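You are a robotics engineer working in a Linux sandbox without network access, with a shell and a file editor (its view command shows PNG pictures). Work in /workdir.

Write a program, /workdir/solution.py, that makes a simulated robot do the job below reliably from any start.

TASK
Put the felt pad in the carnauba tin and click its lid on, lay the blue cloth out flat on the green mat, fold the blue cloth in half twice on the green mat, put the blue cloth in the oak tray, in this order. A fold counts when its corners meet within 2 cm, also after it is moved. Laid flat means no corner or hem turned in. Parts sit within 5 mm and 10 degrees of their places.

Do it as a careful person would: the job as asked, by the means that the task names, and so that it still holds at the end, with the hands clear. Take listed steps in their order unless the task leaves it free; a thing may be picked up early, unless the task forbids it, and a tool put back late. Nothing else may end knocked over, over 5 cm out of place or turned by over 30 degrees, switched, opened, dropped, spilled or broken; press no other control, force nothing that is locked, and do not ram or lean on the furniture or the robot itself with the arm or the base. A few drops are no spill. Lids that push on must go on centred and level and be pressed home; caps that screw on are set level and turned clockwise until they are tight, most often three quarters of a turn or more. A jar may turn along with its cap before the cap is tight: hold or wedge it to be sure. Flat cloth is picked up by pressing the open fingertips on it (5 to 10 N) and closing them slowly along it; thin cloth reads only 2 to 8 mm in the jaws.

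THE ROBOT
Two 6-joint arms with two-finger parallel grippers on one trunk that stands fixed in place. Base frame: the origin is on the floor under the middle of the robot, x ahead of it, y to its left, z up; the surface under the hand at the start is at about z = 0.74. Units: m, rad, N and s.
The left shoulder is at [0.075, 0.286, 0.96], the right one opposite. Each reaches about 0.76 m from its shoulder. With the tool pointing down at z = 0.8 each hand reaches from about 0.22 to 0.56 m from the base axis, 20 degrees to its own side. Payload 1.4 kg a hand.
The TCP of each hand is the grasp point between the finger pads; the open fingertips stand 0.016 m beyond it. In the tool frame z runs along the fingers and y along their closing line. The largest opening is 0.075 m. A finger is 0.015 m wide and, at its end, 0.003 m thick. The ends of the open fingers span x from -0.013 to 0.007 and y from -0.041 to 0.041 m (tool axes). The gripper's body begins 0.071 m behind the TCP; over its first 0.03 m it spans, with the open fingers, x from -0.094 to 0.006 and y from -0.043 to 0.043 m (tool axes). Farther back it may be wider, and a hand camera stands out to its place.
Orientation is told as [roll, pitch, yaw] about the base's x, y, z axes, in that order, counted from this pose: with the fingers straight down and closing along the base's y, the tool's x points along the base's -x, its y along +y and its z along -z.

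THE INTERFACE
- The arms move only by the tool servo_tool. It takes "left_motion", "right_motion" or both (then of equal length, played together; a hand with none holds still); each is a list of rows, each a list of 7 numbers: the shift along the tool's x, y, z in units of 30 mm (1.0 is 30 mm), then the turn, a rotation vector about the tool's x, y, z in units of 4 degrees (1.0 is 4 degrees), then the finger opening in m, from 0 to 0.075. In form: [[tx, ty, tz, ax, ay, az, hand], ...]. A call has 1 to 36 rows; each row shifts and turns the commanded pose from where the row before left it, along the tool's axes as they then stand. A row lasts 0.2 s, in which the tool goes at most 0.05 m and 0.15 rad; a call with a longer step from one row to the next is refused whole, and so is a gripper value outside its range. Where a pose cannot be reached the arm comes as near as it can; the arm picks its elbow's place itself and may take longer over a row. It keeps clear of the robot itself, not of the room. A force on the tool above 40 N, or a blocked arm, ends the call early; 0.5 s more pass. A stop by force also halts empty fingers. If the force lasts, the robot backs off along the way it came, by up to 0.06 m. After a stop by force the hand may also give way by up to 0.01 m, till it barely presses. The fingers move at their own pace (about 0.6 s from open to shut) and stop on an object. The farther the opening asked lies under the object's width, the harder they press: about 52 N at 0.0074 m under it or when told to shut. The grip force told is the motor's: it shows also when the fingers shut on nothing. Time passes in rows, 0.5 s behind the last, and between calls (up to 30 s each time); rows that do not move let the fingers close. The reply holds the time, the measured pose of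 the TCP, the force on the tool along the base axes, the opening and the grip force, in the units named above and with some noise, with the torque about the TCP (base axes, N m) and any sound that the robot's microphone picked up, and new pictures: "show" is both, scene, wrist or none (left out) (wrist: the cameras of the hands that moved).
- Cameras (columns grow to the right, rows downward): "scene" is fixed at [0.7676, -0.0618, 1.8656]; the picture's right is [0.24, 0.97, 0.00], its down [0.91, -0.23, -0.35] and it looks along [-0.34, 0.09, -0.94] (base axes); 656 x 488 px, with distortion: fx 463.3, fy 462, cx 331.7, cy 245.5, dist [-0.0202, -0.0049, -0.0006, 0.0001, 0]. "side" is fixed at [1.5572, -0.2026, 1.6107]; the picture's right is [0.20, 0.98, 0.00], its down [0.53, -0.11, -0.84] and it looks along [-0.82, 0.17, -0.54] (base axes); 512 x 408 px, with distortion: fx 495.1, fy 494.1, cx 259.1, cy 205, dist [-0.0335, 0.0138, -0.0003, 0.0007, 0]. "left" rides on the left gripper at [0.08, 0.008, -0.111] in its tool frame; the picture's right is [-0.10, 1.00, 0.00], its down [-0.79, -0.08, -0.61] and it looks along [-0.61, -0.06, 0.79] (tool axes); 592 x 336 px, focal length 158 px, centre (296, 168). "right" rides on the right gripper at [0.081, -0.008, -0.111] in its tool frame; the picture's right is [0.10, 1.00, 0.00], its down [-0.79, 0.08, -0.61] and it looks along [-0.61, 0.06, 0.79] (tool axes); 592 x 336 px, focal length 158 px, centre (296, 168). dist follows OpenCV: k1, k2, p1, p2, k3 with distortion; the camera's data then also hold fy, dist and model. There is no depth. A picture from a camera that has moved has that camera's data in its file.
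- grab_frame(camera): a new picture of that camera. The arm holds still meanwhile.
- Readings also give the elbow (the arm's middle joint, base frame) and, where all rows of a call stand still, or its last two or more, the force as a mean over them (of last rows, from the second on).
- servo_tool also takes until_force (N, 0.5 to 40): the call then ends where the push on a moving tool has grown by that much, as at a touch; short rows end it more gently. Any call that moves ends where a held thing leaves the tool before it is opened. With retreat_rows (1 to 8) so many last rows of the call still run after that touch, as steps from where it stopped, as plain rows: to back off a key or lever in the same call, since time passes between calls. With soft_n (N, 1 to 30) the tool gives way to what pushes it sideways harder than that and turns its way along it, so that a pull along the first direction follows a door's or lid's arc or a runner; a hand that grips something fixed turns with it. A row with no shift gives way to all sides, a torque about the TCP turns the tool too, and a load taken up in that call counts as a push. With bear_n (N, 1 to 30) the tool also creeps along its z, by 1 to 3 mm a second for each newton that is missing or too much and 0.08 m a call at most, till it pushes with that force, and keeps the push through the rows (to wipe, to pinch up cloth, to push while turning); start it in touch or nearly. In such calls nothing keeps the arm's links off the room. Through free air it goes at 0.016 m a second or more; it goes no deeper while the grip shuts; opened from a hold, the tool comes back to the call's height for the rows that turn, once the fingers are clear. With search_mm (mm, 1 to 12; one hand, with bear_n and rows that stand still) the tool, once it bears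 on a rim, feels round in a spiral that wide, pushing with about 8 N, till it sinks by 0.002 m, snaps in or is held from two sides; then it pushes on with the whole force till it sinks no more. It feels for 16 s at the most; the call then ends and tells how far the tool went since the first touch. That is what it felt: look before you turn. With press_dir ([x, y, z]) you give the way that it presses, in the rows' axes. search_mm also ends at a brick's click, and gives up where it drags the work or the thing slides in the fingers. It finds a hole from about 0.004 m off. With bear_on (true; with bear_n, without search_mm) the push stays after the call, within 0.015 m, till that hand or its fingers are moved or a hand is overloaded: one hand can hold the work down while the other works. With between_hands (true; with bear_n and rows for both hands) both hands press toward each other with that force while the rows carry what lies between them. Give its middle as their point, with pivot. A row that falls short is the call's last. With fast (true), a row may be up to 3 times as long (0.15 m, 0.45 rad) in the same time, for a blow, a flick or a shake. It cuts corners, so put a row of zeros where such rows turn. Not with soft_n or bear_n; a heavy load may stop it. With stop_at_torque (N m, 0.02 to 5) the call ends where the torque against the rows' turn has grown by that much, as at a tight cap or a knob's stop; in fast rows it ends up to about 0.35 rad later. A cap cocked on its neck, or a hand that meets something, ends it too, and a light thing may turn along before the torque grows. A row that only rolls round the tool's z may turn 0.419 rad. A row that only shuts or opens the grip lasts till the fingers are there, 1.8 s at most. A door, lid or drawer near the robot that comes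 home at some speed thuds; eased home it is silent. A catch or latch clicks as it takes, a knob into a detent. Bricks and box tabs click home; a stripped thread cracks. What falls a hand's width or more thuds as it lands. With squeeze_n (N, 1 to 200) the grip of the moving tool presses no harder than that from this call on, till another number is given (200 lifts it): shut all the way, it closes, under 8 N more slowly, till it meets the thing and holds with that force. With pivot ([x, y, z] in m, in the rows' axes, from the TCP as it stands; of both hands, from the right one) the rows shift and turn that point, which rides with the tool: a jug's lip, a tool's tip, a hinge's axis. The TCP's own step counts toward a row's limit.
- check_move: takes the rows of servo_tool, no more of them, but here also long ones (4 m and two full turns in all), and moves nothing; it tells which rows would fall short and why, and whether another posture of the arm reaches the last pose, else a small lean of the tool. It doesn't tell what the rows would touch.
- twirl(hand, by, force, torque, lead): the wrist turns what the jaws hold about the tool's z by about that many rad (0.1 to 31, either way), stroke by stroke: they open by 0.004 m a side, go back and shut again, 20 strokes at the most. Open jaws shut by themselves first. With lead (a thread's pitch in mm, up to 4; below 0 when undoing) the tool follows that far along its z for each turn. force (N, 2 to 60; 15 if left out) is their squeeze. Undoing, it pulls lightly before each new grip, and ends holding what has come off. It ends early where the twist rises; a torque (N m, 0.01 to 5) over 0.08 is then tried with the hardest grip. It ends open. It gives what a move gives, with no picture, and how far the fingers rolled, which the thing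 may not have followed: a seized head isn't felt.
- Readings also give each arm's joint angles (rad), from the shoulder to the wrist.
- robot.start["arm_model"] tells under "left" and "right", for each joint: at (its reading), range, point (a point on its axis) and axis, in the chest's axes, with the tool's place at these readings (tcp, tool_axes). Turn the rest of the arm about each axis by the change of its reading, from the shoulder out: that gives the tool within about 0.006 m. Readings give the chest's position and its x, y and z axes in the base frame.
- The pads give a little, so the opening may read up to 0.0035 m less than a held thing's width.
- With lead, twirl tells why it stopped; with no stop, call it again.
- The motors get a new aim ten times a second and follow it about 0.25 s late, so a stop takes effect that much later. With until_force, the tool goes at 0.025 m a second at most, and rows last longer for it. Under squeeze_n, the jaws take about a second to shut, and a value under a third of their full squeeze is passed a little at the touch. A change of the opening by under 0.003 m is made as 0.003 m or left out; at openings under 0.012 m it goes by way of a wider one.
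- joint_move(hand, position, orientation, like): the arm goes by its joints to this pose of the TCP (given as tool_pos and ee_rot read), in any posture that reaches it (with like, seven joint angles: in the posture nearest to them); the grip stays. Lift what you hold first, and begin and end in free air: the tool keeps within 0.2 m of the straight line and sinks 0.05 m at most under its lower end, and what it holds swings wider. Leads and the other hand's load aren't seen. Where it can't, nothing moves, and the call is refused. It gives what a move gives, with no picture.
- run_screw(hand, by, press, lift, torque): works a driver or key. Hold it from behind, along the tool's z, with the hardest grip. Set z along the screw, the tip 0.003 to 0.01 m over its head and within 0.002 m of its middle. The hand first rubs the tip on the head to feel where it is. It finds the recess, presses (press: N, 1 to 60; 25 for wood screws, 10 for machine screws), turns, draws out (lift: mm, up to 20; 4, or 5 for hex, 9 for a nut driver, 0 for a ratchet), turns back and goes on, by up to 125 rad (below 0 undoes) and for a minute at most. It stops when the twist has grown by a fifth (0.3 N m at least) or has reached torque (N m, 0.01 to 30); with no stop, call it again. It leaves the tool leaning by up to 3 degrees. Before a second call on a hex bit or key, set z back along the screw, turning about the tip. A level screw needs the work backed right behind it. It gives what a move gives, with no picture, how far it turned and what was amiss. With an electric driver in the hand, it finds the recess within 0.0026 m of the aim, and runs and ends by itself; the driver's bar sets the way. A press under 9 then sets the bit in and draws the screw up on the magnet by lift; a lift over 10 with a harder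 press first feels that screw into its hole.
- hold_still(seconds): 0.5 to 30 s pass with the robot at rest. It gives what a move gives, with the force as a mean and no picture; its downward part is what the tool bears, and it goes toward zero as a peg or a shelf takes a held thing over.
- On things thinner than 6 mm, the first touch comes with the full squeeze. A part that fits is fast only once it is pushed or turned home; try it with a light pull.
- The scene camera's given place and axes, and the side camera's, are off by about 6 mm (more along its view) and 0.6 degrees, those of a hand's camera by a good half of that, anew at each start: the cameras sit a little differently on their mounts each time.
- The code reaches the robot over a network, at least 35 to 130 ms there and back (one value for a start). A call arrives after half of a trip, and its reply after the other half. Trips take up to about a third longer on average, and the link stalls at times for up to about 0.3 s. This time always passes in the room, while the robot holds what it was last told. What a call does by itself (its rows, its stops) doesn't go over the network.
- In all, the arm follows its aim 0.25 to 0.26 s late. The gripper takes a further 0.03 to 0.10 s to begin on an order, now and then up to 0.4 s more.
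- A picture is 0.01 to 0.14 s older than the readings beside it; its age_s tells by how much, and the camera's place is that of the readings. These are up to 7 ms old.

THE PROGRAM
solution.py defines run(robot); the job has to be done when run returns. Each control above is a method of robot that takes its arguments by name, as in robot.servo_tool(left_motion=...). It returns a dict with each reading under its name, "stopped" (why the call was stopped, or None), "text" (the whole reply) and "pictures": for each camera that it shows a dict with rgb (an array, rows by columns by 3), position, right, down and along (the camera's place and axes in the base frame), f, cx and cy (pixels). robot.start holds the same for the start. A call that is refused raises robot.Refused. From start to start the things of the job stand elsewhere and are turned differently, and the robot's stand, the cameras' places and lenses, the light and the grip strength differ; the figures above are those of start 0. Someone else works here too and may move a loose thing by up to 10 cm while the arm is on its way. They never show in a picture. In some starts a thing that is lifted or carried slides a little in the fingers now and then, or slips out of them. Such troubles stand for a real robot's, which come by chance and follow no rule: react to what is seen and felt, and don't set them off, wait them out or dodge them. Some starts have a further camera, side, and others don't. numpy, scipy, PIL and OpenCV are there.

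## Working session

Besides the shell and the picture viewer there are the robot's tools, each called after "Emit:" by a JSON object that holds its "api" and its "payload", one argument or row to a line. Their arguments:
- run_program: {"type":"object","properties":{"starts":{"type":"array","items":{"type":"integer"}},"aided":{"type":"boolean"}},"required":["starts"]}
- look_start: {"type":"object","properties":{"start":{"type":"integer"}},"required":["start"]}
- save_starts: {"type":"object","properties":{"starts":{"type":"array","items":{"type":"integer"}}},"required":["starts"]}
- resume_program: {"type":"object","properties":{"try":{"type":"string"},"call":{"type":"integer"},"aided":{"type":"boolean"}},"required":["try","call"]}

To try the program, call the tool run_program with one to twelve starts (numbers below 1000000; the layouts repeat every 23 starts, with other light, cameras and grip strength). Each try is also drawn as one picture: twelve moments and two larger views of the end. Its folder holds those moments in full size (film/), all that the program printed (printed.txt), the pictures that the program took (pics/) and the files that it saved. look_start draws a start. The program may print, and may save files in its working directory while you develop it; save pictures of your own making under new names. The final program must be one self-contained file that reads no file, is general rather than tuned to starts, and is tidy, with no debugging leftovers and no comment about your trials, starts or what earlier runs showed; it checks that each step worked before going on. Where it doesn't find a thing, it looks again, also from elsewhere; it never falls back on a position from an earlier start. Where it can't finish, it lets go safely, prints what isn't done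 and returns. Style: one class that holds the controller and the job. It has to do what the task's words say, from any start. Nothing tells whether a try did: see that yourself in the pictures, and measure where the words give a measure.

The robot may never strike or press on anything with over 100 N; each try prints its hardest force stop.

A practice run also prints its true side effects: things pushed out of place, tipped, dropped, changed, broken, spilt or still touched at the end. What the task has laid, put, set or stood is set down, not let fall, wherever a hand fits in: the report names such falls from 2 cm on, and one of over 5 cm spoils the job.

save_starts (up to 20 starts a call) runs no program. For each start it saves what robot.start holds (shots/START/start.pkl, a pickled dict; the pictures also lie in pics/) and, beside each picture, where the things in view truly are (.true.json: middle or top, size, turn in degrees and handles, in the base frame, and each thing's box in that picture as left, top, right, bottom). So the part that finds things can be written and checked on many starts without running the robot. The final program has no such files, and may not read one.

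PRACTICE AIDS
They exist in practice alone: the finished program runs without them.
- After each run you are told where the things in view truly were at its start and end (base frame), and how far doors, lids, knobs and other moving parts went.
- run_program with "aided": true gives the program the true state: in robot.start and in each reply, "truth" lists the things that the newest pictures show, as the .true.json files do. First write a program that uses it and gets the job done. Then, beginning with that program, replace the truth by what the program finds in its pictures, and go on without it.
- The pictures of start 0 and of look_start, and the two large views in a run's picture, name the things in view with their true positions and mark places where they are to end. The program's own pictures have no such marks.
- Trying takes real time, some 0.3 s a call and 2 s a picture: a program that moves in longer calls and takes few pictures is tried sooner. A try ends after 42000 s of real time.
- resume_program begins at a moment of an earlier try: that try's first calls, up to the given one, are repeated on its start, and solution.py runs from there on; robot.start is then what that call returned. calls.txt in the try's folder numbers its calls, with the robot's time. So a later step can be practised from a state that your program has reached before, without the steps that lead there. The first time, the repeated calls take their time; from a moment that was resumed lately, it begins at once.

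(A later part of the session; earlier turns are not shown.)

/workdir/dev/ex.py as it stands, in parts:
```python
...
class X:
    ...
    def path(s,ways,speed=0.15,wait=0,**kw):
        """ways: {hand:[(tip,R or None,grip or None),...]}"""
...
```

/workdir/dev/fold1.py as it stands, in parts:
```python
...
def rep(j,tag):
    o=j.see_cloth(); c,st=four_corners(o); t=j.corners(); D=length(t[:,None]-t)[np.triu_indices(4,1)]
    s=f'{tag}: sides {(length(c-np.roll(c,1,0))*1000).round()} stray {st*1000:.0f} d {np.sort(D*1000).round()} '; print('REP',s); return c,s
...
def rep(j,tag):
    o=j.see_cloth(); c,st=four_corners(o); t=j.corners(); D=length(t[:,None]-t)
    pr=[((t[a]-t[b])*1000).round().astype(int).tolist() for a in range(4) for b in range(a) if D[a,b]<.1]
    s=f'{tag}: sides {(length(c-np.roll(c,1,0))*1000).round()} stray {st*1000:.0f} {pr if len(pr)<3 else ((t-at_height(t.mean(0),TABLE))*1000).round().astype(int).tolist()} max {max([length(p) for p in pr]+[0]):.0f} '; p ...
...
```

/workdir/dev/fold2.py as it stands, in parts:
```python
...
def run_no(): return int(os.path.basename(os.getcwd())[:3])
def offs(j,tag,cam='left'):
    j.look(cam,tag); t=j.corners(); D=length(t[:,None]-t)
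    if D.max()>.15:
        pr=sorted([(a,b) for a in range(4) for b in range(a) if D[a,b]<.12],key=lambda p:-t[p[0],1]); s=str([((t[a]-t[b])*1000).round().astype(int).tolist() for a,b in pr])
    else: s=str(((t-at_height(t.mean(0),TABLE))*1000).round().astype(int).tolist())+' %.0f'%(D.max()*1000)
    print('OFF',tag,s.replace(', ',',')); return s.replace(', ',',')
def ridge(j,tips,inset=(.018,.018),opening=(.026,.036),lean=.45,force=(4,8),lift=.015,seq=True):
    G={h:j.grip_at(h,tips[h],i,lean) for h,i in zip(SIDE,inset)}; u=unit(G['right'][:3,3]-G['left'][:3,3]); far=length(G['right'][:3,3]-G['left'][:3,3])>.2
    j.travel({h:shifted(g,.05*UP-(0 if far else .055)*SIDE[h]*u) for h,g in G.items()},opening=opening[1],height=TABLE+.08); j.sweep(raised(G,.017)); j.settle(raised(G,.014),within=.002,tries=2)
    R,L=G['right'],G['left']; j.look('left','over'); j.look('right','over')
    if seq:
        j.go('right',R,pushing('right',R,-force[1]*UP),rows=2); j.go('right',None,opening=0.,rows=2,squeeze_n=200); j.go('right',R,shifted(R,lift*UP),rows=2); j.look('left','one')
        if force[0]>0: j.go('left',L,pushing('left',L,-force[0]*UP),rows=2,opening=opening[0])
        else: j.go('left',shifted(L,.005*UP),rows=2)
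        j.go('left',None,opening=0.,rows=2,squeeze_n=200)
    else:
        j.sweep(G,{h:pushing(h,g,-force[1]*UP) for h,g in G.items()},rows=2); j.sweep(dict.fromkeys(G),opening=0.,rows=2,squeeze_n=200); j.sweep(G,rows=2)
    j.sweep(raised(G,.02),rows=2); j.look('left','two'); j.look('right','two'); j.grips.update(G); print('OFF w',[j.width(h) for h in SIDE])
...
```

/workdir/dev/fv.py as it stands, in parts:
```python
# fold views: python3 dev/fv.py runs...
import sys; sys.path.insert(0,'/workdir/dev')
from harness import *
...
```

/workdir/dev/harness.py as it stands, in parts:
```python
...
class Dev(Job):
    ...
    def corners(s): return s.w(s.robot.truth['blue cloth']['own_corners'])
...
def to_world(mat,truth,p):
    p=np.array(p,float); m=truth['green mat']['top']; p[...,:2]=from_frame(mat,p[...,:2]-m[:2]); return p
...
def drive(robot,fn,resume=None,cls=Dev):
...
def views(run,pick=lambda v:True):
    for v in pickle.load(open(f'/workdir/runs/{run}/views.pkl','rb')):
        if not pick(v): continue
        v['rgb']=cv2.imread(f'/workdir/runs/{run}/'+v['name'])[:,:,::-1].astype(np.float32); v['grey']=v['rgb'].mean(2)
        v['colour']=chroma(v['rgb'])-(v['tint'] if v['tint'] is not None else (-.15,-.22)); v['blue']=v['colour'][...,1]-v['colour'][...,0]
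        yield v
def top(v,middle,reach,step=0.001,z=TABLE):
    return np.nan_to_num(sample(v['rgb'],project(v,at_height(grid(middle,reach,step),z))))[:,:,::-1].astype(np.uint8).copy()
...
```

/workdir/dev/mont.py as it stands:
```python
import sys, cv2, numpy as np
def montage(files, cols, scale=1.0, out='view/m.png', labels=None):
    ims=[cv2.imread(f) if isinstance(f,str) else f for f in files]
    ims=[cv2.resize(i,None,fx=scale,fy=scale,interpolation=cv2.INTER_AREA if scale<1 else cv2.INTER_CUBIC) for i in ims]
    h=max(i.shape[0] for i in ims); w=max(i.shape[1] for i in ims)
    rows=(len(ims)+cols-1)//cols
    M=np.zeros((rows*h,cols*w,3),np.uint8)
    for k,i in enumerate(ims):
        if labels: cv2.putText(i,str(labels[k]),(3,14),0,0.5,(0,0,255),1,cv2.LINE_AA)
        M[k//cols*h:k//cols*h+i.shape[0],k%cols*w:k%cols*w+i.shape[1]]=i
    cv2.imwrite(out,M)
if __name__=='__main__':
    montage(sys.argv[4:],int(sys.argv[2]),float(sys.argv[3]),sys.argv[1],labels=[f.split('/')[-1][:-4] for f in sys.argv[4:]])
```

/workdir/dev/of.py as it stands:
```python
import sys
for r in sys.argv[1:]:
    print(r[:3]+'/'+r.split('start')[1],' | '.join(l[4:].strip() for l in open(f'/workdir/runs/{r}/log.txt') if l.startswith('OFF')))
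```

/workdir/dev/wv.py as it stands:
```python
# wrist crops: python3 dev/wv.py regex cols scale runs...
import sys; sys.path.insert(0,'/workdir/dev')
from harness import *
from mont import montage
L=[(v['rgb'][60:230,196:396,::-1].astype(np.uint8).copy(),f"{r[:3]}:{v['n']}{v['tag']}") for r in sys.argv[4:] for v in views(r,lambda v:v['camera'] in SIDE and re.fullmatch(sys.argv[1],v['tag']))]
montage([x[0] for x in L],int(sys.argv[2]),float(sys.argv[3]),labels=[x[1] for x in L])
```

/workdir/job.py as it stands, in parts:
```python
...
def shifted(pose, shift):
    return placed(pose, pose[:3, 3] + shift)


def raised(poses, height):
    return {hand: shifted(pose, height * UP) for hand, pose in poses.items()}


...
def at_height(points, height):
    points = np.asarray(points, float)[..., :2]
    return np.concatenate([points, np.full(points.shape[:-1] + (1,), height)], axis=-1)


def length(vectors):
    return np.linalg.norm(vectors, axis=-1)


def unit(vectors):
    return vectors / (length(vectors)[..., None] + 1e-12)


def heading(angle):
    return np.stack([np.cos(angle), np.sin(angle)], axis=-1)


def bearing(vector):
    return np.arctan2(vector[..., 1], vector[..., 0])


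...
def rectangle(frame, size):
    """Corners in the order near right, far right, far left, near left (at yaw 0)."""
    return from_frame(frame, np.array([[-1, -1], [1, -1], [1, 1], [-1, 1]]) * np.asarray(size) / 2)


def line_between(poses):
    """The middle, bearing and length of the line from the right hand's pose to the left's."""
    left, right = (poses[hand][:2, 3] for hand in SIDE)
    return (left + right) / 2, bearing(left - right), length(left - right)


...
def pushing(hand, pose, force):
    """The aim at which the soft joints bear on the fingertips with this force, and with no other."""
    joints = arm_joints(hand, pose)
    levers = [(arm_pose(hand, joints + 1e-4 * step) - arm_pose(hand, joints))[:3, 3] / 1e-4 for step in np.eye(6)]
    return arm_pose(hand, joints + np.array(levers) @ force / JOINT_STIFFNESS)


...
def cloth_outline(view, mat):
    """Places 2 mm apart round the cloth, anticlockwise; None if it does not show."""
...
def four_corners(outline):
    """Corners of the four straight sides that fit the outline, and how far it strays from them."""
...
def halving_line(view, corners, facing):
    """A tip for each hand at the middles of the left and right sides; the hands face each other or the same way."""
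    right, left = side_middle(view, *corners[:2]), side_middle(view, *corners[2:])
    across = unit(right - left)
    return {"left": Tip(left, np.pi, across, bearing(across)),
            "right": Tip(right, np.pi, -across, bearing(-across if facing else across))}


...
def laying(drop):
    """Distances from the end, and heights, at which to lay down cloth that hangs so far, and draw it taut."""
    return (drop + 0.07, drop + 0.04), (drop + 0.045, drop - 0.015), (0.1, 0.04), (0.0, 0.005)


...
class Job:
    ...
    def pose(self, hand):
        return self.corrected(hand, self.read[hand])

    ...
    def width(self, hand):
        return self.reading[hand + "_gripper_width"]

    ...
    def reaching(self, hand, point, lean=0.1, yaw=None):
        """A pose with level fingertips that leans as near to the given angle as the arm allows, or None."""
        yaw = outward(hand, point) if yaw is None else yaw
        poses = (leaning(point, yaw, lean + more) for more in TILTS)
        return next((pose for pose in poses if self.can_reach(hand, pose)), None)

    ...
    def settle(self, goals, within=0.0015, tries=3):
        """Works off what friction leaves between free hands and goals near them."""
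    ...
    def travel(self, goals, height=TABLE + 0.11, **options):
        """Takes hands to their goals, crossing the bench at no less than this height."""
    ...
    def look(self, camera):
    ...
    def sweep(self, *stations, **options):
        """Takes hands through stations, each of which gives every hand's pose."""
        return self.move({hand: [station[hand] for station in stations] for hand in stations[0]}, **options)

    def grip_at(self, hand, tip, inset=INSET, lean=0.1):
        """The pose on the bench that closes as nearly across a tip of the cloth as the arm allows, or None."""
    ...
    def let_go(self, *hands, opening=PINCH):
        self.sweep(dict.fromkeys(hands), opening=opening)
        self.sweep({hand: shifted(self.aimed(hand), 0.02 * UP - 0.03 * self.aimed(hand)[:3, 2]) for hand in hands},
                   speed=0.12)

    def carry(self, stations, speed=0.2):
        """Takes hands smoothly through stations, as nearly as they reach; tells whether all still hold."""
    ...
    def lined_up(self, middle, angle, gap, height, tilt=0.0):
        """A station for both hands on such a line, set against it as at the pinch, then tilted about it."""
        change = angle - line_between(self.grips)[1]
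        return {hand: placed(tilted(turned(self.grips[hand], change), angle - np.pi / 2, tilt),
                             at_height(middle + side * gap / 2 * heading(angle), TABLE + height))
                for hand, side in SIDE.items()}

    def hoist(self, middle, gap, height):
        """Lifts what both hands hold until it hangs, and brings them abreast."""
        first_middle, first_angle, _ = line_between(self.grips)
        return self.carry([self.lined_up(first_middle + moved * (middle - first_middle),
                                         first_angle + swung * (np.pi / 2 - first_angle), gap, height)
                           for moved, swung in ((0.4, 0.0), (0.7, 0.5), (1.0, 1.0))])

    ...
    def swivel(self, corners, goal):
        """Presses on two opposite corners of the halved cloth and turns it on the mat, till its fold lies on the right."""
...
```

Emit:
{"api": "resume_program", "payload": {
  "try": "038_start0",
  "call": 133,
  "aided": true
}}

```text
start 0: the program ran to its end; ended at 306 s after 26 calls; force stops 0; side effects: none; picture: runs/045_start0/film.png
truly, at the start (base frame, m): felt pad middle [0.379, -0.412, 0.757], turned 95.0 degrees; carnauba tin lid middle [0.506, -0.334, 0.765], turned 5.0 degrees; blue cloth middle [0.497, 0.381, 0.759], its own corners [[0.464, 0.439, 0.741], [0.408, 0.352, 0.753], [0.602, 0.358, 0.741], [0.563, 0.501, 0.741]], 25% lying open; green mat top [0.47, 0.02, 0.74], turned -90.0 degrees; oak tray top [0.355, -0.394, 0.748], turned 95.0 degrees; oak tray middle [0.397, -0.39, 0.756], turned 95.0 degrees; carnauba wax tin middle [0.515, -0.429, 0.769], turned 95.0 degrees
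truly, at the end (base frame, m): felt pad middle [0.516, -0.429, 0.777], turned 100.0 degrees; carnauba tin lid middle [0.506, -0.334, 0.765], turned 5.0 degrees; blue cloth middle [0.469, -0.027, 0.749], its own corners [[0.583, -0.089, 0.745], [0.516, 0.095, 0.744], [0.524, 0.098, 0.741], [0.51, -0.045, 0.741]], 33% lying open; green mat top [0.47, 0.02, 0.74], turned -90.0 degrees; oak tray top [0.355, -0.394, 0.748], turned 95.0 degrees; oak tray middle [0.397, -0.39, 0.756], turned 95.0 degrees; carnauba wax tin middle [0.515, -0.429, 0.769], turned 95.0 degrees
[[8,3,-3],[-73,44,-4]] real 92 cpu 1
```

Emit:
{"api": "resume_program", "payload": {
  "try": "038_start0",
  "call": 113,
  "aided": true
}}

```text
start 0: the program ran to its end; ended at 243 s after 24 calls; force stops 0; side effects: none; picture: runs/046_start0/film.png
truly, at the start (base frame, m): felt pad middle [0.379, -0.412, 0.757], turned 95.0 degrees; carnauba tin lid middle [0.506, -0.334, 0.765], turned 5.0 degrees; blue cloth middle [0.497, 0.381, 0.759], its own corners [[0.464, 0.439, 0.741], [0.408, 0.352, 0.753], [0.602, 0.358, 0.741], [0.563, 0.501, 0.741]], 25% lying open; green mat top [0.47, 0.02, 0.74], turned -90.0 degrees; oak tray top [0.355, -0.394, 0.748], turned 95.0 degrees; oak tray middle [0.397, -0.39, 0.756], turned 95.0 degrees; carnauba wax tin middle [0.515, -0.429, 0.769], turned 95.0 degrees
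truly, at the end (base frame, m): felt pad middle [0.516, -0.429, 0.777], turned 100.0 degrees; carnauba tin lid middle [0.506, -0.334, 0.765], turned 5.0 degrees; blue cloth middle [0.45, 0.018, 0.742], its own corners [[0.529, -0.147, 0.744], [0.531, -0.14, 0.747], [0.515, 0.186, 0.747], [0.529, 0.179, 0.741]], 51% lying open; green mat top [0.47, 0.02, 0.74], turned -90.0 degrees; oak tray top [0.355, -0.394, 0.748], turned 95.0 degrees; oak tray middle [0.397, -0.39, 0.756], turned 95.0 degrees; carnauba wax tin middle [0.515, -0.429, 0.769], turned 95.0 degrees
[[14,-7,-6],[2,7,3]] real 85 cpu 1
```

Emit:
{"api": "resume_program", "payload": {
  "try": "038_start0",
  "call": 113,
  "aided": true
}}

```text
start 0: the program ran to its end; ended at 249 s after 24 calls; force stops 0; side effects: none; picture: runs/047_start0/film.png
truly, at the start (base frame, m): felt pad middle [0.379, -0.412, 0.757], turned 95.0 degrees; carnauba tin lid middle [0.506, -0.334, 0.765], turned 5.0 degrees; blue cloth middle [0.497, 0.381, 0.759], its own corners [[0.464, 0.439, 0.741], [0.408, 0.352, 0.753], [0.602, 0.358, 0.741], [0.563, 0.501, 0.741]], 25% lying open; green mat top [0.47, 0.02, 0.74], turned -90.0 degrees; oak tray top [0.355, -0.394, 0.748], turned 95.0 degrees; oak tray middle [0.397, -0.39, 0.756], turned 95.0 degrees; carnauba wax tin middle [0.515, -0.429, 0.769], turned 95.0 degrees
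truly, at the end (base frame, m): felt pad middle [0.516, -0.429, 0.777], turned 100.0 degrees; carnauba tin lid middle [0.506, -0.334, 0.765], turned 5.0 degrees; blue cloth middle [0.448, 0.019, 0.742], its own corners [[0.53, -0.144, 0.743], [0.531, -0.139, 0.746], [0.514, 0.188, 0.748], [0.526, 0.18, 0.741]], 51% lying open; green mat top [0.47, 0.02, 0.74], turned -90.0 degrees; oak tray top [0.355, -0.394, 0.748], turned 95.0 degrees; oak tray middle [0.397, -0.39, 0.756], turned 95.0 degrees; carnauba wax tin middle [0.515, -0.429, 0.769], turned 95.0 degrees
[[12,-8,-7],[1,5,3]] real 93 cpu 1
```

Emit:
{"api": "resume_program", "payload": {
  "try": "038_start0",
  "call": 113,
  "aided": true
}}

```text
start 0: the program ran to its end; ended at 242 s after 23 calls; force stops 0; side effects: none; picture: runs/048_start0/film.png
truly, at the start (base frame, m): felt pad middle [0.379, -0.412, 0.757], turned 95.0 degrees; carnauba tin lid middle [0.506, -0.334, 0.765], turned 5.0 degrees; blue cloth middle [0.497, 0.381, 0.759], its own corners [[0.464, 0.439, 0.741], [0.408, 0.352, 0.753], [0.602, 0.358, 0.741], [0.563, 0.501, 0.741]], 25% lying open; green mat top [0.47, 0.02, 0.74], turned -90.0 degrees; oak tray top [0.355, -0.394, 0.748], turned 95.0 degrees; oak tray middle [0.397, -0.39, 0.756], turned 95.0 degrees; carnauba wax tin middle [0.515, -0.429, 0.769], turned 95.0 degrees
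truly, at the end (base frame, m): felt pad middle [0.516, -0.429, 0.777], turned 100.0 degrees; carnauba tin lid middle [0.506, -0.334, 0.765], turned 5.0 degrees; blue cloth middle [0.449, 0.018, 0.742], its own corners [[0.531, -0.145, 0.744], [0.531, -0.138, 0.746], [0.513, 0.187, 0.747], [0.526, 0.18, 0.741]], 51% lying open; green mat top [0.47, 0.02, 0.74], turned -90.0 degrees; oak tray top [0.355, -0.394, 0.748], turned 95.0 degrees; oak tray middle [0.397, -0.39, 0.756], turned 95.0 degrees; carnauba wax tin middle [0.515, -0.429, 0.769], turned 95.0 degrees
[[13,-7,-6],[0,7,2]] real 81 cpu 1
```

```bash
cd /workdir; python3 dev/of.py $(cd runs; ls -d 04[3-8]_*); python3 dev/wv.py 'two|laid|open|free' 10 0.75 $(cd runs; ls -d 04[3-8]_*)
```

```text
043/0 w [0.0, 0.0021] | hang [[21,8,1],[29,6,19],[-11,-6,14],[-39,-8,1]] 71 | laid [[27,-25,4],[-5,18,10],[-12,-9,3],[-10,17,1]] 56 | open [[28,-25,4],[-5,18,9],[-12,-9,3],[-10,17,1]] 57 | free [[28,-25,4],[-5,18,9],[-12,-9,3],[-10,17,1]] 57
044/0 w [0.0016, 0.0021] | hang [[-32,5,-5],[-60,-4,0]] | laid [[-30,23,0],[-87,59,-5]] | open [[-33,24,0],[-87,59,-5]] | free [[-46,23,0],[-89,72,-5]]
045/0 w [0.0021, 0.0019] | hang [[-26,-17,-27],[-59,1,0]] | laid [[7,3,-3],[-73,44,-4]] | open [[8,3,-3],[-73,44,-4]] | free [[8,3,-3],[-73,44,-4]]
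046/0 w [0.0022, 0.0022] | hang [[-22,-10,-11],[40,4,4]] | laid [[14,-8,-6],[1,7,3]] | open [[14,-7,-6],[2,7,3]] | free [[14,-7,-6],[2,7,3]]
047/0 w [0.0024, 0.0022] | hang [[-8,-7,-10],[31,2,6]] | laid [[12,-7,-7],[1,5,3]] | open [[12,-8,-7],[1,5,3]] | free [[12,-8,-7],[1,5,3]]
048/0 w [0.0022, 0.0022] | hang [[-10,-7,-9],[33,4,6]] | laid [[14,-7,-6],[0,7,2]] | open [[13,-7,-6],[0,7,2]] | free [[13,-7,-6],[0,7,2]]
```

View /workdir/view/m.png

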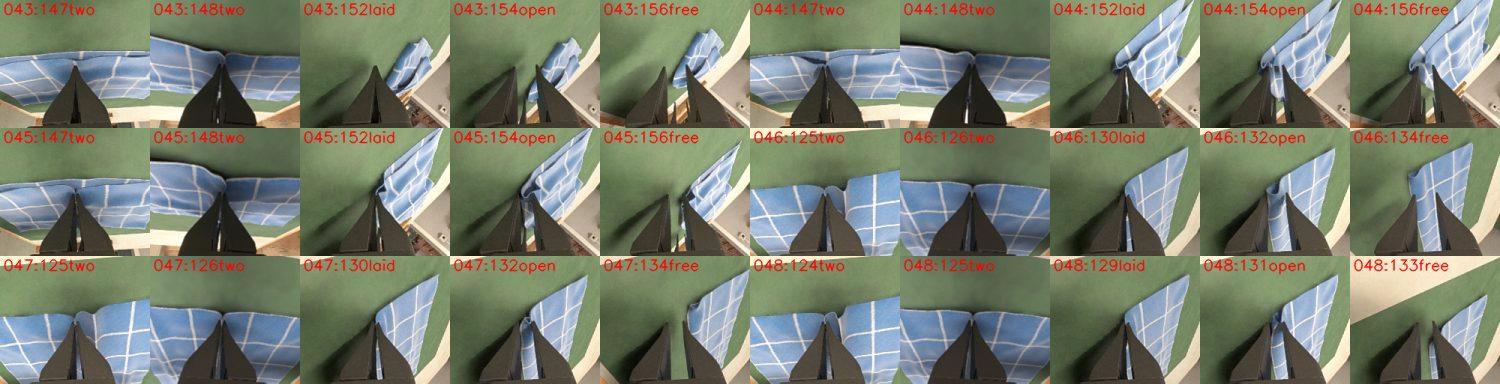

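```bash
cd /workdir && python3 dev/wv.py 'over|one|two' 5 1.4 043_start0 045_start0 046_start0; grep -A14 ridge runs/046_start0/log.txt | cut -c1-150 | head -12;  grep -A14 ridge runs/045_start0/log.txt | cut -c1-150 | head -12
```

```text
#115 t218+7.8 ridge l[0.413 0.159 0.793] F[0 0 0] w36.0 g0 r[ 0.426 -0.142  0.792] F[0 0 1] w36.0 g0 
#116 t218+0.8 sweep l[0.413 0.159 0.759] F[1 0 1] w36.0 g0 r[ 0.424 -0.142  0.758] F[0 1 1] w36.0 g0 
#117 t220+1.1 settle l[0.412 0.159 0.753] F[-2  1  1] w36.0 g0 r[ 0.424 -0.142  0.755] F[0 0 0] w36.0 g0 
#118 t221+1.0 settle l[0.416 0.159 0.754] F[0 0 0] w36.0 g0 
#121 t222+1.7 sweep l[0.413 0.159 0.742] F[0 0 8] w36.0 g0 r[ 0.424 -0.142  0.74 ] F[-2  0  6] w36.0 g0 
#122 t224+1.6 sweep l[0.413 0.159 0.742] F[-1  0  8] w2.2 g52 r[ 0.423 -0.142  0.74 ] F[-1  0  6] w2.2 g39 
#123 t225+1.0 sweep l[0.414 0.159 0.743] F[-1  0  3] w2.2 g51 r[ 0.424 -0.142  0.742] F[-2 -1  1] w2.2 g39 
#124 t226+1.0 sweep l[0.411 0.16  0.755] F[0 0 0] w2.2 g52 r[ 0.423 -0.143  0.757] F[ 0  0 -1] w2.2 g39 
OFF w [0.0022, 0.0022]
#127 t230+3.6 sweep l[0.596 0.147 0.944] F[-4  1  0] w2.1 g52 r[ 0.598 -0.148  0.942] F[-3 -1 -1] w2.2 g39 
OFF hang [[-22,-10,-11],[40,4,4]]
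#129 t235+5.2 sweep l[0.367 0.151 0.75 ] F[1 1 1] w2.1 g52 r[ 0.367 -0.15   0.75 ] F[ 1  0 -2] w2.2 g39 
#135 t277+5.6 ridge l[0.44  0.117 0.794] F[1 0 0] w36.0 g0 r[ 0.432 -0.118  0.792] F[0 0 1] w36.0 g0 
#136 t278+1.0 sweep l[0.432 0.063 0.758] F[-1  0  1] w36.0 g0 r[ 0.432 -0.064  0.758] F[-1 -2  0] w36.0 g0 
#137 t279+1.0 settle l[0.438 0.06  0.755] F[0 0 1] w36.0 g0 r[ 0.432 -0.062  0.755] F[-1  0  0] w36.0 g0 
#140 t281+1.6 ridge r[ 0.433 -0.062  0.743] F[0 0 8] w36.0 g0 
#141 t283+1.8 ridge r[ 0.432 -0.061  0.743] F[ 0 -1  8] w1.9 g30 
#142 t284+1.5 ridge r[ 0.43  -0.065  0.766] F[ 2  1 -1] w1.9 g30 
#144 t285+1.1 ridge l[0.436 0.059 0.749] F[-1  0  0] w36.0 g0 
#145 t287+1.6 ridge l[0.436 0.059 0.749] F[ 3 -2  0] w2.1 g31 
#146 t288+1.0 sweep l[0.432 0.061 0.755] F[ 0  0 -1] w2.1 g31 r[ 0.433 -0.061  0.763] F[1 0 1] w1.9 g29 
OFF w [0.0021, 0.0019]
#149 t292+3.9 sweep l[0.596 0.06  0.942] F[-4  1 -1] w2.1 g31 r[ 0.598 -0.062  0.942] F[-3 -1 -2] w1.9 g30 
OFF hang [[-26,-17,-27],[-59,1,0]]
```

View /workdir/view/m.png

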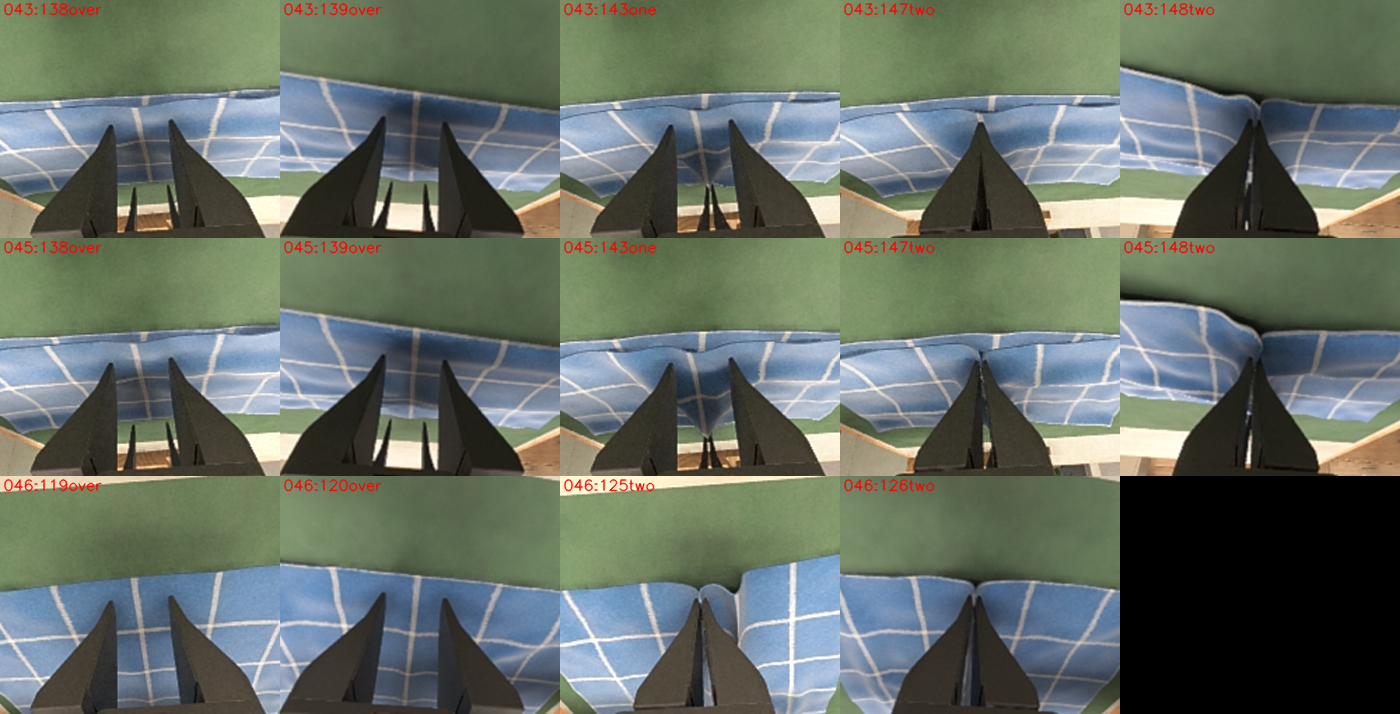

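```bash
cd /workdir && python3 - <<'E'
s=open('dev/fold2.py').read()
s=s[:s.index('def ridge')]+'''def ridge(j,tips,inset=(.018,.018),opening=(.036,.036),lean=.45,force=(8,8),lift=.015,seq=True,slow=2,squeeze=200):
    G={h:j.grip_at(h,tips[h],i,lean) for h,i in zip(SIDE,inset)}; u=unit(G['right'][:3,3]-G['left'][:3,3]); far=length(G['right'][:3,3]-G['left'][:3,3])>.2
    j.travel({h:shifted(g,.05*UP-(0 if far else .055)*SIDE[h]*u) for h,g in G.items()},opening=opening[1],height=TABLE+.08); j.sweep(raised(G,.017)); j.settle(raised(G,.014),within=.002,tries=2)
    R,L=G['right'],G['left']; j.look('left','over')
    if seq:
        j.go('right',R,pushing('right',R,-force[1]*UP),rows=2); j.go('right',None,opening=0.,rows=slow,squeeze_n=squeeze); j.go('right',R,shifted(R,lift*UP),rows=2); j.look('left','one')
        if force[0]>0: j.go('left',L,pushing('left',L,-force[0]*UP),rows=2,opening=opening[0])
        else: j.go('left',shifted(L,.004*UP),rows=2)
        j.go('left',None,opening=0.,rows=slow,squeeze_n=squeeze)
    else:
        j.sweep(G,{h:pushing(h,G[h],-f*UP) for h,f in zip(SIDE,force)},rows=2); j.sweep(dict.fromkeys(G),opening=0.,rows=slow,squeeze_n=squeeze); j.sweep(G,rows=2)
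    j.sweep(raised(G,.02),rows=2); j.look('left','two'); j.look('right','two'); j.grips.update(G); print('OFF w',*['%.1f'%(j.width(h)*1000) for h in SIDE])
def lay(j,middle,tilt=.7,slack=0.,zend=.012):
    way=[(middle+[rest-CLOTH/4+.008,0],max(height,zend)) for rest,height in laying(CLOTH/2)]
    gap=line_between(j.grips)[2]-slack; j.hoist(way[0][0],gap,way[0][1]); j.look('left','hang'); print('OFF drop',*((np.mean([j.tip(h)[2] for h in SIDE])-j.corners()[:,2])*1000).round().astype(int))
    j.carry([j.lined_up(p,np.pi/2,gap,h,tilt) for p,h in way],.12); j.let_go(*SIDE,opening=.024); return offs(j,'free')
'''
open('dev/fold2.py','w').write(s)
E
cat > solution.py <<'E'
import sys; sys.path.insert(0,'/workdir/dev')
from fold2 import *
k=run_no()-49
F1=[dict(slow=12),dict(force=(3,3)),dict(opening=(.052,.052)),dict(opening=(.052,.052),slow=12,force=(4,4)),dict(opening=(.072,.072),slow=12,force=(4,4))]
F2=[dict(seq=False,slow=12,opening=(.05,.05)),dict(opening=(.05,.05),force=(0,8),inset=(.012,.028)),dict(seq=False,opening=(.072,.072),slow=12),dict(opening=(.05,.05),force=(6,6),inset=(.028,.008),slow=12),dict(seq=False,opening=(.056,.056),slow=12,force=(3,3))]
def exp(j):
    j.scene=j.look('scene','pre'); c,_=four_corners(cloth_outline(j.scene,j.mat))
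    ridge(j,halving_line(j.scene,c,True),inset=(.012,.012),lean=.1,seq=False,**F1[k]); lay(j,np.array([.44,j.spot[1]]))
    c,_=rep(j,'f1'); j.swivel(c,np.array([j.spot[0],0])); c,_=rep(j,'f1')
    ridge(j,halving_line(j.scene,c,True),**F2[k]); lay(j,np.array([.44,0])); rep(j,'f2')
def run(robot): drive(robot,exp,resume=('038_start0',113))
E
```

```text
(no output)
```

Emit:
{"api": "resume_program", "payload": {
  "try": "038_start0",
  "call": 113,
  "aided": true
}}

```text
start 0: the program ran to its end; ended at 304 s after 45 calls; force stops 0; side effects: none; picture: runs/049_start0/film.png
truly, at the start (base frame, m): felt pad middle [0.379, -0.412, 0.757], turned 95.0 degrees; carnauba tin lid middle [0.506, -0.334, 0.765], turned 5.0 degrees; blue cloth middle [0.497, 0.381, 0.759], its own corners [[0.464, 0.439, 0.741], [0.408, 0.352, 0.753], [0.602, 0.358, 0.741], [0.563, 0.501, 0.741]], 25% lying open; green mat top [0.47, 0.02, 0.74], turned -90.0 degrees; oak tray top [0.355, -0.394, 0.748], turned 95.0 degrees; oak tray middle [0.397, -0.39, 0.756], turned 95.0 degrees; carnauba wax tin middle [0.515, -0.429, 0.769], turned 95.0 degrees
truly, at the end (base frame, m): felt pad middle [0.516, -0.429, 0.777], turned 100.0 degrees; carnauba tin lid middle [0.506, -0.334, 0.765], turned 5.0 degrees; blue cloth middle [0.454, -0.004, 0.75], its own corners [[0.564, 0.007, 0.764], [0.515, 0.08, 0.743], [0.524, 0.091, 0.741], [0.53, 0.025, 0.758]], 28% lying open; green mat top [0.47, 0.02, 0.74], turned -90.0 degrees; oak tray top [0.355, -0.394, 0.748], turned 95.0 degrees; oak tray middle [0.397, -0.39, 0.756], turned 95.0 degrees; carnauba wax tin middle [0.515, -0.429, 0.769], turned 95.0 degrees
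 real 265 cpu 2
```

Emit:
{"api": "resume_program", "payload": {
  "try": "038_start0",
  "call": 113,
  "aided": true
}}

```text
start 0: the program ran to its end; ended at 299 s after 49 calls; force stops 0; side effects: none; picture: runs/050_start0/film.png
truly, at the start (base frame, m): felt pad middle [0.379, -0.412, 0.757], turned 95.0 degrees; carnauba tin lid middle [0.506, -0.334, 0.765], turned 5.0 degrees; blue cloth middle [0.497, 0.381, 0.759], its own corners [[0.464, 0.439, 0.741], [0.408, 0.352, 0.753], [0.602, 0.358, 0.741], [0.563, 0.501, 0.741]], 25% lying open; green mat top [0.47, 0.02, 0.74], turned -90.0 degrees; oak tray top [0.355, -0.394, 0.748], turned 95.0 degrees; oak tray middle [0.397, -0.39, 0.756], turned 95.0 degrees; carnauba wax tin middle [0.515, -0.429, 0.769], turned 95.0 degrees
truly, at the end (base frame, m): felt pad middle [0.516, -0.429, 0.777], turned 100.0 degrees; carnauba tin lid middle [0.506, -0.334, 0.765], turned 5.0 degrees; blue cloth middle [0.452, 0.012, 0.744], its own corners [[0.537, 0.087, 0.746], [0.512, 0.097, 0.744], [0.523, 0.089, 0.741], [0.531, 0.092, 0.744]], 27% lying open; green mat top [0.47, 0.02, 0.74], turned -90.0 degrees; oak tray top [0.355, -0.394, 0.748], turned 95.0 degrees; oak tray middle [0.397, -0.39, 0.756], turned 95.0 degrees; carnauba wax tin middle [0.515, -0.429, 0.769], turned 95.0 degrees
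 real 218 cpu 1
```

Emit:
{"api": "resume_program", "payload": {
  "try": "038_start0",
  "call": 113,
  "aided": true
}}

```text
start 0: the program ran to its end; ended at 295 s after 45 calls; force stops 0; side effects: none; picture: runs/051_start0/film.png
truly, at the start (base frame, m): felt pad middle [0.379, -0.412, 0.757], turned 95.0 degrees; carnauba tin lid middle [0.506, -0.334, 0.765], turned 5.0 degrees; blue cloth middle [0.497, 0.381, 0.759], its own corners [[0.464, 0.439, 0.741], [0.408, 0.352, 0.753], [0.602, 0.358, 0.741], [0.563, 0.501, 0.741]], 25% lying open; green mat top [0.47, 0.02, 0.74], turned -90.0 degrees; oak tray top [0.355, -0.394, 0.748], turned 95.0 degrees; oak tray middle [0.397, -0.39, 0.756], turned 95.0 degrees; carnauba wax tin middle [0.515, -0.429, 0.769], turned 95.0 degrees
truly, at the end (base frame, m): felt pad middle [0.516, -0.429, 0.777], turned 100.0 degrees; carnauba tin lid middle [0.506, -0.334, 0.765], turned 5.0 degrees; blue cloth middle [0.44, 0.015, 0.745], its own corners [[0.532, 0.082, 0.748], [0.508, 0.095, 0.746], [0.513, 0.093, 0.741], [0.517, 0.095, 0.745]], 27% lying open; green mat top [0.47, 0.02, 0.74], turned -90.0 degrees; oak tray top [0.355, -0.394, 0.748], turned 95.0 degrees; oak tray middle [0.397, -0.39, 0.756], turned 95.0 degrees; carnauba wax tin middle [0.515, -0.429, 0.769], turned 95.0 degrees
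 real 230 cpu 1
```

Emit:
{"api": "resume_program", "payload": {
  "try": "038_start0",
  "call": 113,
  "aided": true
}}

```text
start 0: the program ran to its end; ended at 310 s after 47 calls; force stops 0; side effects: none; picture: runs/052_start0/film.png
truly, at the start (base frame, m): felt pad middle [0.379, -0.412, 0.757], turned 95.0 degrees; carnauba tin lid middle [0.506, -0.334, 0.765], turned 5.0 degrees; blue cloth middle [0.497, 0.381, 0.759], its own corners [[0.464, 0.439, 0.741], [0.408, 0.352, 0.753], [0.602, 0.358, 0.741], [0.563, 0.501, 0.741]], 25% lying open; green mat top [0.47, 0.02, 0.74], turned -90.0 degrees; oak tray top [0.355, -0.394, 0.748], turned 95.0 degrees; oak tray middle [0.397, -0.39, 0.756], turned 95.0 degrees; carnauba wax tin middle [0.515, -0.429, 0.769], turned 95.0 degrees
truly, at the end (base frame, m): felt pad middle [0.516, -0.429, 0.777], turned 100.0 degrees; carnauba tin lid middle [0.506, -0.334, 0.765], turned 5.0 degrees; blue cloth middle [0.458, -0.004, 0.749], its own corners [[0.57, -0.031, 0.749], [0.513, 0.108, 0.741], [0.475, 0.098, 0.741], [0.515, -0.042, 0.741]], 30% lying open; green mat top [0.47, 0.02, 0.74], turned -90.0 degrees; oak tray top [0.355, -0.394, 0.748], turned 95.0 degrees; oak tray middle [0.397, -0.39, 0.756], turned 95.0 degrees; carnauba wax tin middle [0.515, -0.429, 0.769], turned 95.0 degrees
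 real 219 cpu 1
```

Emit:
{"api": "resume_program", "payload": {
  "try": "038_start0",
  "call": 113,
  "aided": true
}}

```text
start 0: the program ran to its end; ended at 300 s after 44 calls; force stops 0; side effects: none; picture: runs/053_start0/film.png
truly, at the start (base frame, m): felt pad middle [0.379, -0.412, 0.757], turned 95.0 degrees; carnauba tin lid middle [0.506, -0.334, 0.765], turned 5.0 degrees; blue cloth middle [0.497, 0.381, 0.759], its own corners [[0.464, 0.439, 0.741], [0.408, 0.352, 0.753], [0.602, 0.358, 0.741], [0.563, 0.501, 0.741]], 25% lying open; green mat top [0.47, 0.02, 0.74], turned -90.0 degrees; oak tray top [0.355, -0.394, 0.748], turned 95.0 degrees; oak tray middle [0.397, -0.39, 0.756], turned 95.0 degrees; carnauba wax tin middle [0.515, -0.429, 0.769], turned 95.0 degrees
truly, at the end (base frame, m): felt pad middle [0.516, -0.429, 0.777], turned 100.0 degrees; carnauba tin lid middle [0.506, -0.334, 0.765], turned 5.0 degrees; blue cloth middle [0.44, 0.017, 0.746], its own corners [[0.519, 0.096, 0.744], [0.513, 0.094, 0.746], [0.493, 0.107, 0.741], [0.53, 0.084, 0.746]], 26% lying open; green mat top [0.47, 0.02, 0.74], turned -90.0 degrees; oak tray top [0.355, -0.394, 0.748], turned 95.0 degrees; oak tray middle [0.397, -0.39, 0.756], turned 95.0 degrees; carnauba wax tin middle [0.515, -0.429, 0.769], turned 95.0 degrees
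 real 265 cpu 1
```

```bash
cd /workdir; R=$(cd runs; ls -d 049_* 05[0-3]_*); python3 dev/of.py $R; cat > dev/gv.py <<'E'
# rows of wrist crops + scene close-ups: gv.py regex cols size runs...
import sys; sys.path.insert(0,'/workdir/dev')
from harness import *
from mont import montage
def close(v,S,reach=None):
    c=to_world(v['mat'],v['truth'],v['truth']['blue cloth']['own_corners']) if 'blue cloth' in v['truth'] else []; o=cloth_outline(v,v['mat'])
    if o is None: o=rectangle(v['mat'],.6)
    m=(o.min(0)+o.max(0))/2; r=reach or np.ptp(o,axis=0).max()/2+.02
    im=top(v,m,r,2*r/(S-1))[:S,:S].copy()
    for p in c: cv2.circle(im,tuple(int(x) for x in ((p[:2]-m+r)/(2*r)*S)[::-1]),2,(0,0,255),-1)
    return im
def cell(v,S): return close(v,S) if v['camera']=='scene' else cv2.resize(v['rgb'][60:220,216:376,::-1].astype(np.uint8),(S,S),interpolation=cv2.INTER_CUBIC)
if __name__=='__main__':
    S=int(sys.argv[3]); L=[(cell(v,S),f"{r[:3]}/{r.split('start')[1]}:{v['n']}") for r in sys.argv[4:] for v in views(r,lambda v:re.fullmatch(sys.argv[1],v['tag']))]
    montage([x[0] for x in L],int(sys.argv[2]),1,labels=[x[1] for x in L])
E
python3 dev/gv.py 'two|see_cloth' 7 190 $R
```

```text
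049/0 w 1.9 1.9 | drop 151 146 138 148 | free [[13,-7,-6],[1,6,2]] | w 8.4 3.4 | drop 179 134 154 182 | free [[30,-44,24],[-18,29,3],[-9,40,1],[-3,-26,18]] 96
050/0 w 2.2 2.1 | drop 150 144 138 147 | free [[11,-7,-7],[1,6,2]] | w 3.4 1.9 | drop 156 127 145 153 | free [[11,-4,6],[-14,6,4],[-3,-2,1],[5,1,4]] 27
051/0 w 8.9 2.5 | drop 138 131 131 149 | free [[13,-9,-6],[0,6,2]] | w 3.6 3.4 | drop 147 121 135 139 | free [[14,-9,8],[-9,4,6],[-4,2,1],[0,4,5]] 27
052/0 w 8.3 2.9 | drop 140 137 130 146 | free [[10,-8,-7],[1,6,3]] | w 7.9 2.7 | drop 202 129 149 202 | free [[-38,-10,0],[-55,-11,-8]]
053/0 w 2.4 2.4 | drop 136 130 132 135 | free [[0,0,-5],[1,0,1]] | w 8.5 3.4 | drop 137 126 130 155 | free [[5,1,4],[-1,-1,6],[-21,12,1],[16,-11,6]] 44
```

View /workdir/view/m.png

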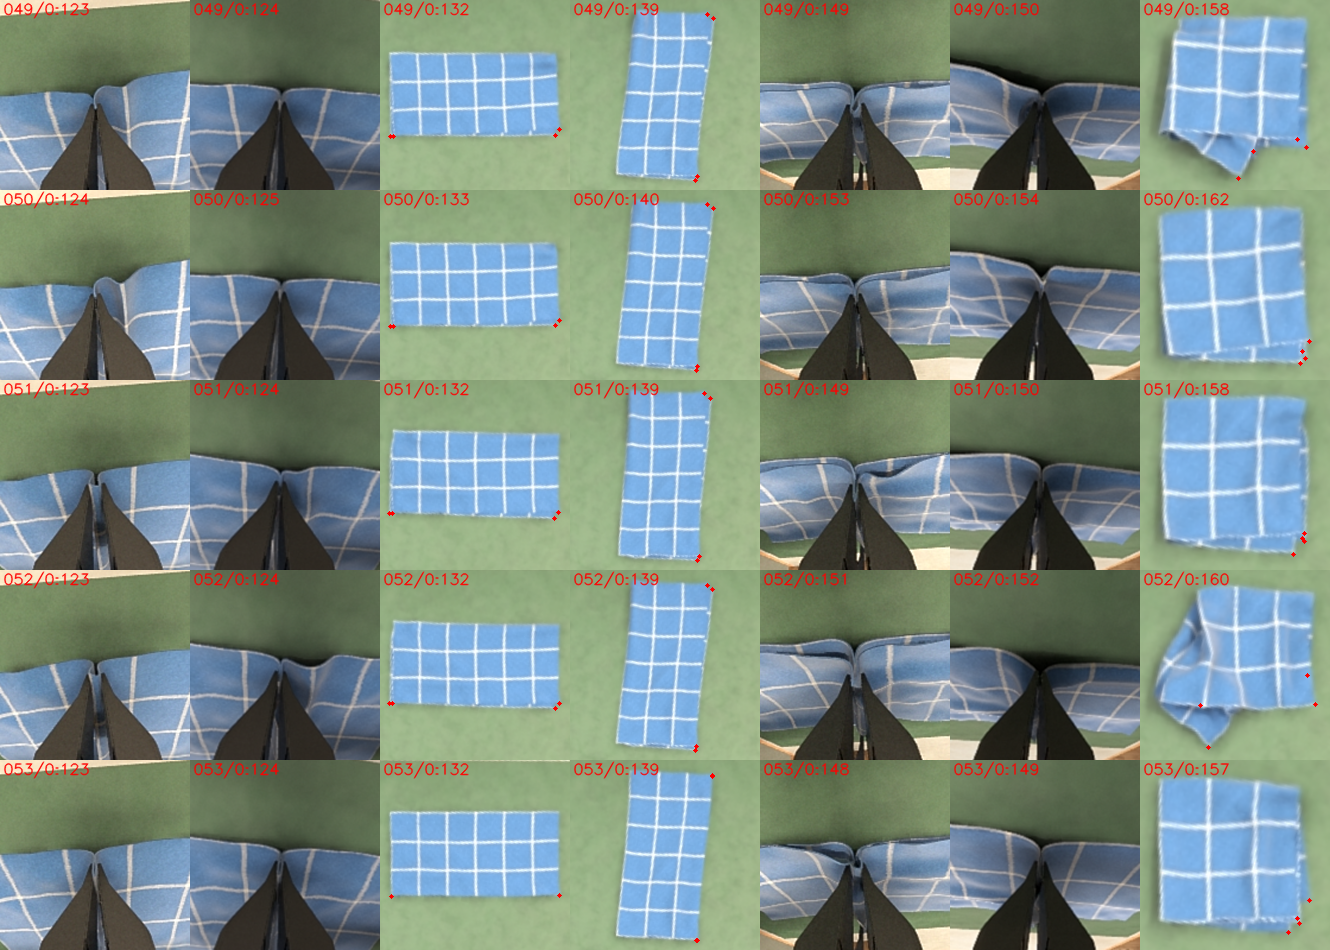

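```bash
cd /workdir && grep -n "REP" runs/053_start0/log.txt | cut -c1-120; cat >> dev/fold2.py <<'E'
def arch(j,tips,half=.056,feed=.025,force=6,lean=.7,off=.012):
    m=(tips['left'].place+tips['right'].place)/2; u=tips['right'].inward; e=heading(bearing(u)-np.pi/2)
    def st(d): return {h:j.reaching(h,at_height(m+s*d*e+s*off*u,TABLE+.003),lean,tips[h].yaw) for h,s in SIDE.items()}
    A=st(half); j.travel({h:shifted(g,.05*UP+at_height(.08*SIDE[h]*u,0)) for h,g in A.items()},opening=0.,height=TABLE+.08); j.sweep(raised(A,.017)); j.settle(raised(A,.014),within=.002,tries=2)
    j.sweep(A,{h:pushing(h,g,-force*UP) for h,g in A.items()},rows=2); B=st(half-feed)
    j.sweep({h:pushing(h,g,at_height(-SIDE[h]*e*force*.7,-force)) for h,g in B.items()},rows=8); j.look('left','one'); print('OFF fed',[round(float((j.tip(h)[:2]-m)@e*1000)) for h in SIDE])
    C={h:j.pose(h) for h in SIDE}; j.sweep(C,{h:shifted(g,.05*UP+at_height(.01*SIDE[h]*(u+e),0)) for h,g in C.items()},{h:shifted(g,.07*UP+at_height(.1*SIDE[h]*u,0)) for h,g in C.items()},rows=2)
def clasp(j,tips,inset=(.018,.018),opening=.06,lean=.45,z=.005,slow=8):
    G={h:shifted(j.grip_at(h,tips[h],i,lean),z*UP) for h,i in zip(SIDE,inset)}; u=unit(G['right'][:3,3]-G['left'][:3,3])
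    j.sweep({h:shifted(g,.06*UP-.055*SIDE[h]*u) for h,g in G.items()},opening=opening); j.sweep(raised(G,.012)); j.settle(raised(G,.008),within=.002,tries=2); j.sweep(G,rows=2); j.look('left','over'); j.look('right','over')
    j.sweep(dict.fromkeys(G),opening=0.,rows=slow,squeeze_n=200)
    j.sweep(raised(G,.02),rows=2); j.look('left','two'); j.look('right','two'); j.grips.update(G); print('OFF w',*['%.1f'%(j.width(h)*1000) for h in SIDE])
E
cat > solution.py <<'E'
import sys; sys.path.insert(0,'/workdir/dev')
from fold2 import *
k=run_no()-54
def exp(j):
    j.scene=j.look('scene','pre'); c,_=four_corners(cloth_outline(j.scene,j.mat)); T=halving_line(j.scene,c,True)
    if k==0: arch(j,T); clasp(j,T)
    if k==1: ridge(j,T,opening=(.04,.072),force=(0,4),inset=(.028,.008),slow=12,lift=.05)
    if k==2: ridge(j,T,seq=False,opening=(.072,.072),slow=12,force=(4,4))
    lay(j,np.array([.44,0])); rep(j,'f2')
def run(robot): drive(robot,exp,resume=('053_start0',139))
E
```

```text
16:REP f1 # 132 sides [328. 162. 325. 162.] stray 3 [[0, -164, 4], [1, -164, 5], [-1, 164, 6], [-1, 164, 1]]
23:REP f1 # 139 sides [160. 328. 155. 327.] stray 4 [[162, -15, 4], [162, -14, 5], [-161, 15, 6], [-162, 15, 1]]
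39:REP f2 # 157 sides [160. 168. 174. 173.] stray 19 [[5, 1, 4], [-1, -1, 6], [-21, 12, 1], [16, -11, 6]]
```

Emit:
{"api": "resume_program", "payload": {
  "try": "053_start0",
  "call": 139,
  "aided": true
}}

```text
start 0: the program ran to its end; ended at 303 s after 27 calls; force stops 0; side effects: none; picture: runs/054_start0/film.png
truly, at the start (base frame, m): felt pad middle [0.379, -0.412, 0.757], turned 95.0 degrees; carnauba tin lid middle [0.506, -0.334, 0.765], turned 5.0 degrees; blue cloth middle [0.497, 0.381, 0.759], its own corners [[0.464, 0.439, 0.741], [0.408, 0.352, 0.753], [0.602, 0.358, 0.741], [0.563, 0.501, 0.741]], 25% lying open; green mat top [0.47, 0.02, 0.74], turned -90.0 degrees; oak tray top [0.355, -0.394, 0.748], turned 95.0 degrees; oak tray middle [0.397, -0.39, 0.756], turned 95.0 degrees; carnauba wax tin middle [0.515, -0.429, 0.769], turned 95.0 degrees
truly, at the end (base frame, m): felt pad middle [0.516, -0.429, 0.777], turned 100.0 degrees; carnauba tin lid middle [0.506, -0.334, 0.765], turned 5.0 degrees; blue cloth middle [0.44, 0.019, 0.744], its own corners [[0.525, 0.091, 0.748], [0.503, 0.1, 0.746], [0.516, 0.099, 0.741], [0.522, 0.097, 0.745]], 27% lying open; green mat top [0.47, 0.02, 0.74], turned -90.0 degrees; oak tray top [0.355, -0.394, 0.748], turned 95.0 degrees; oak tray middle [0.397, -0.39, 0.756], turned 95.0 degrees; carnauba wax tin middle [0.515, -0.429, 0.769], turned 95.0 degrees
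 real 124 cpu 1
```

Emit:
{"api": "resume_program", "payload": {
  "try": "053_start0",
  "call": 139,
  "aided": true
}}

```text
start 0: the program ran to its end; ended at 306 s after 22 calls; force stops 0; side effects: none; picture: runs/055_start0/film.png
truly, at the start (base frame, m): felt pad middle [0.379, -0.412, 0.757], turned 95.0 degrees; carnauba tin lid middle [0.506, -0.334, 0.765], turned 5.0 degrees; blue cloth middle [0.497, 0.381, 0.759], its own corners [[0.464, 0.439, 0.741], [0.408, 0.352, 0.753], [0.602, 0.358, 0.741], [0.563, 0.501, 0.741]], 25% lying open; green mat top [0.47, 0.02, 0.74], turned -90.0 degrees; oak tray top [0.355, -0.394, 0.748], turned 95.0 degrees; oak tray middle [0.397, -0.39, 0.756], turned 95.0 degrees; carnauba wax tin middle [0.515, -0.429, 0.769], turned 95.0 degrees
truly, at the end (base frame, m): felt pad middle [0.516, -0.429, 0.777], turned 100.0 degrees; carnauba tin lid middle [0.506, -0.334, 0.765], turned 5.0 degrees; blue cloth middle [0.432, 0.03, 0.744], its own corners [[0.503, 0.114, 0.746], [0.497, 0.113, 0.75], [0.494, 0.116, 0.741], [0.5, 0.118, 0.744]], 26% lying open; green mat top [0.47, 0.02, 0.74], turned -90.0 degrees; oak tray top [0.355, -0.394, 0.748], turned 95.0 degrees; oak tray middle [0.397, -0.39, 0.756], turned 95.0 degrees; carnauba wax tin middle [0.515, -0.429, 0.769], turned 95.0 degrees
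 real 170 cpu 1
```

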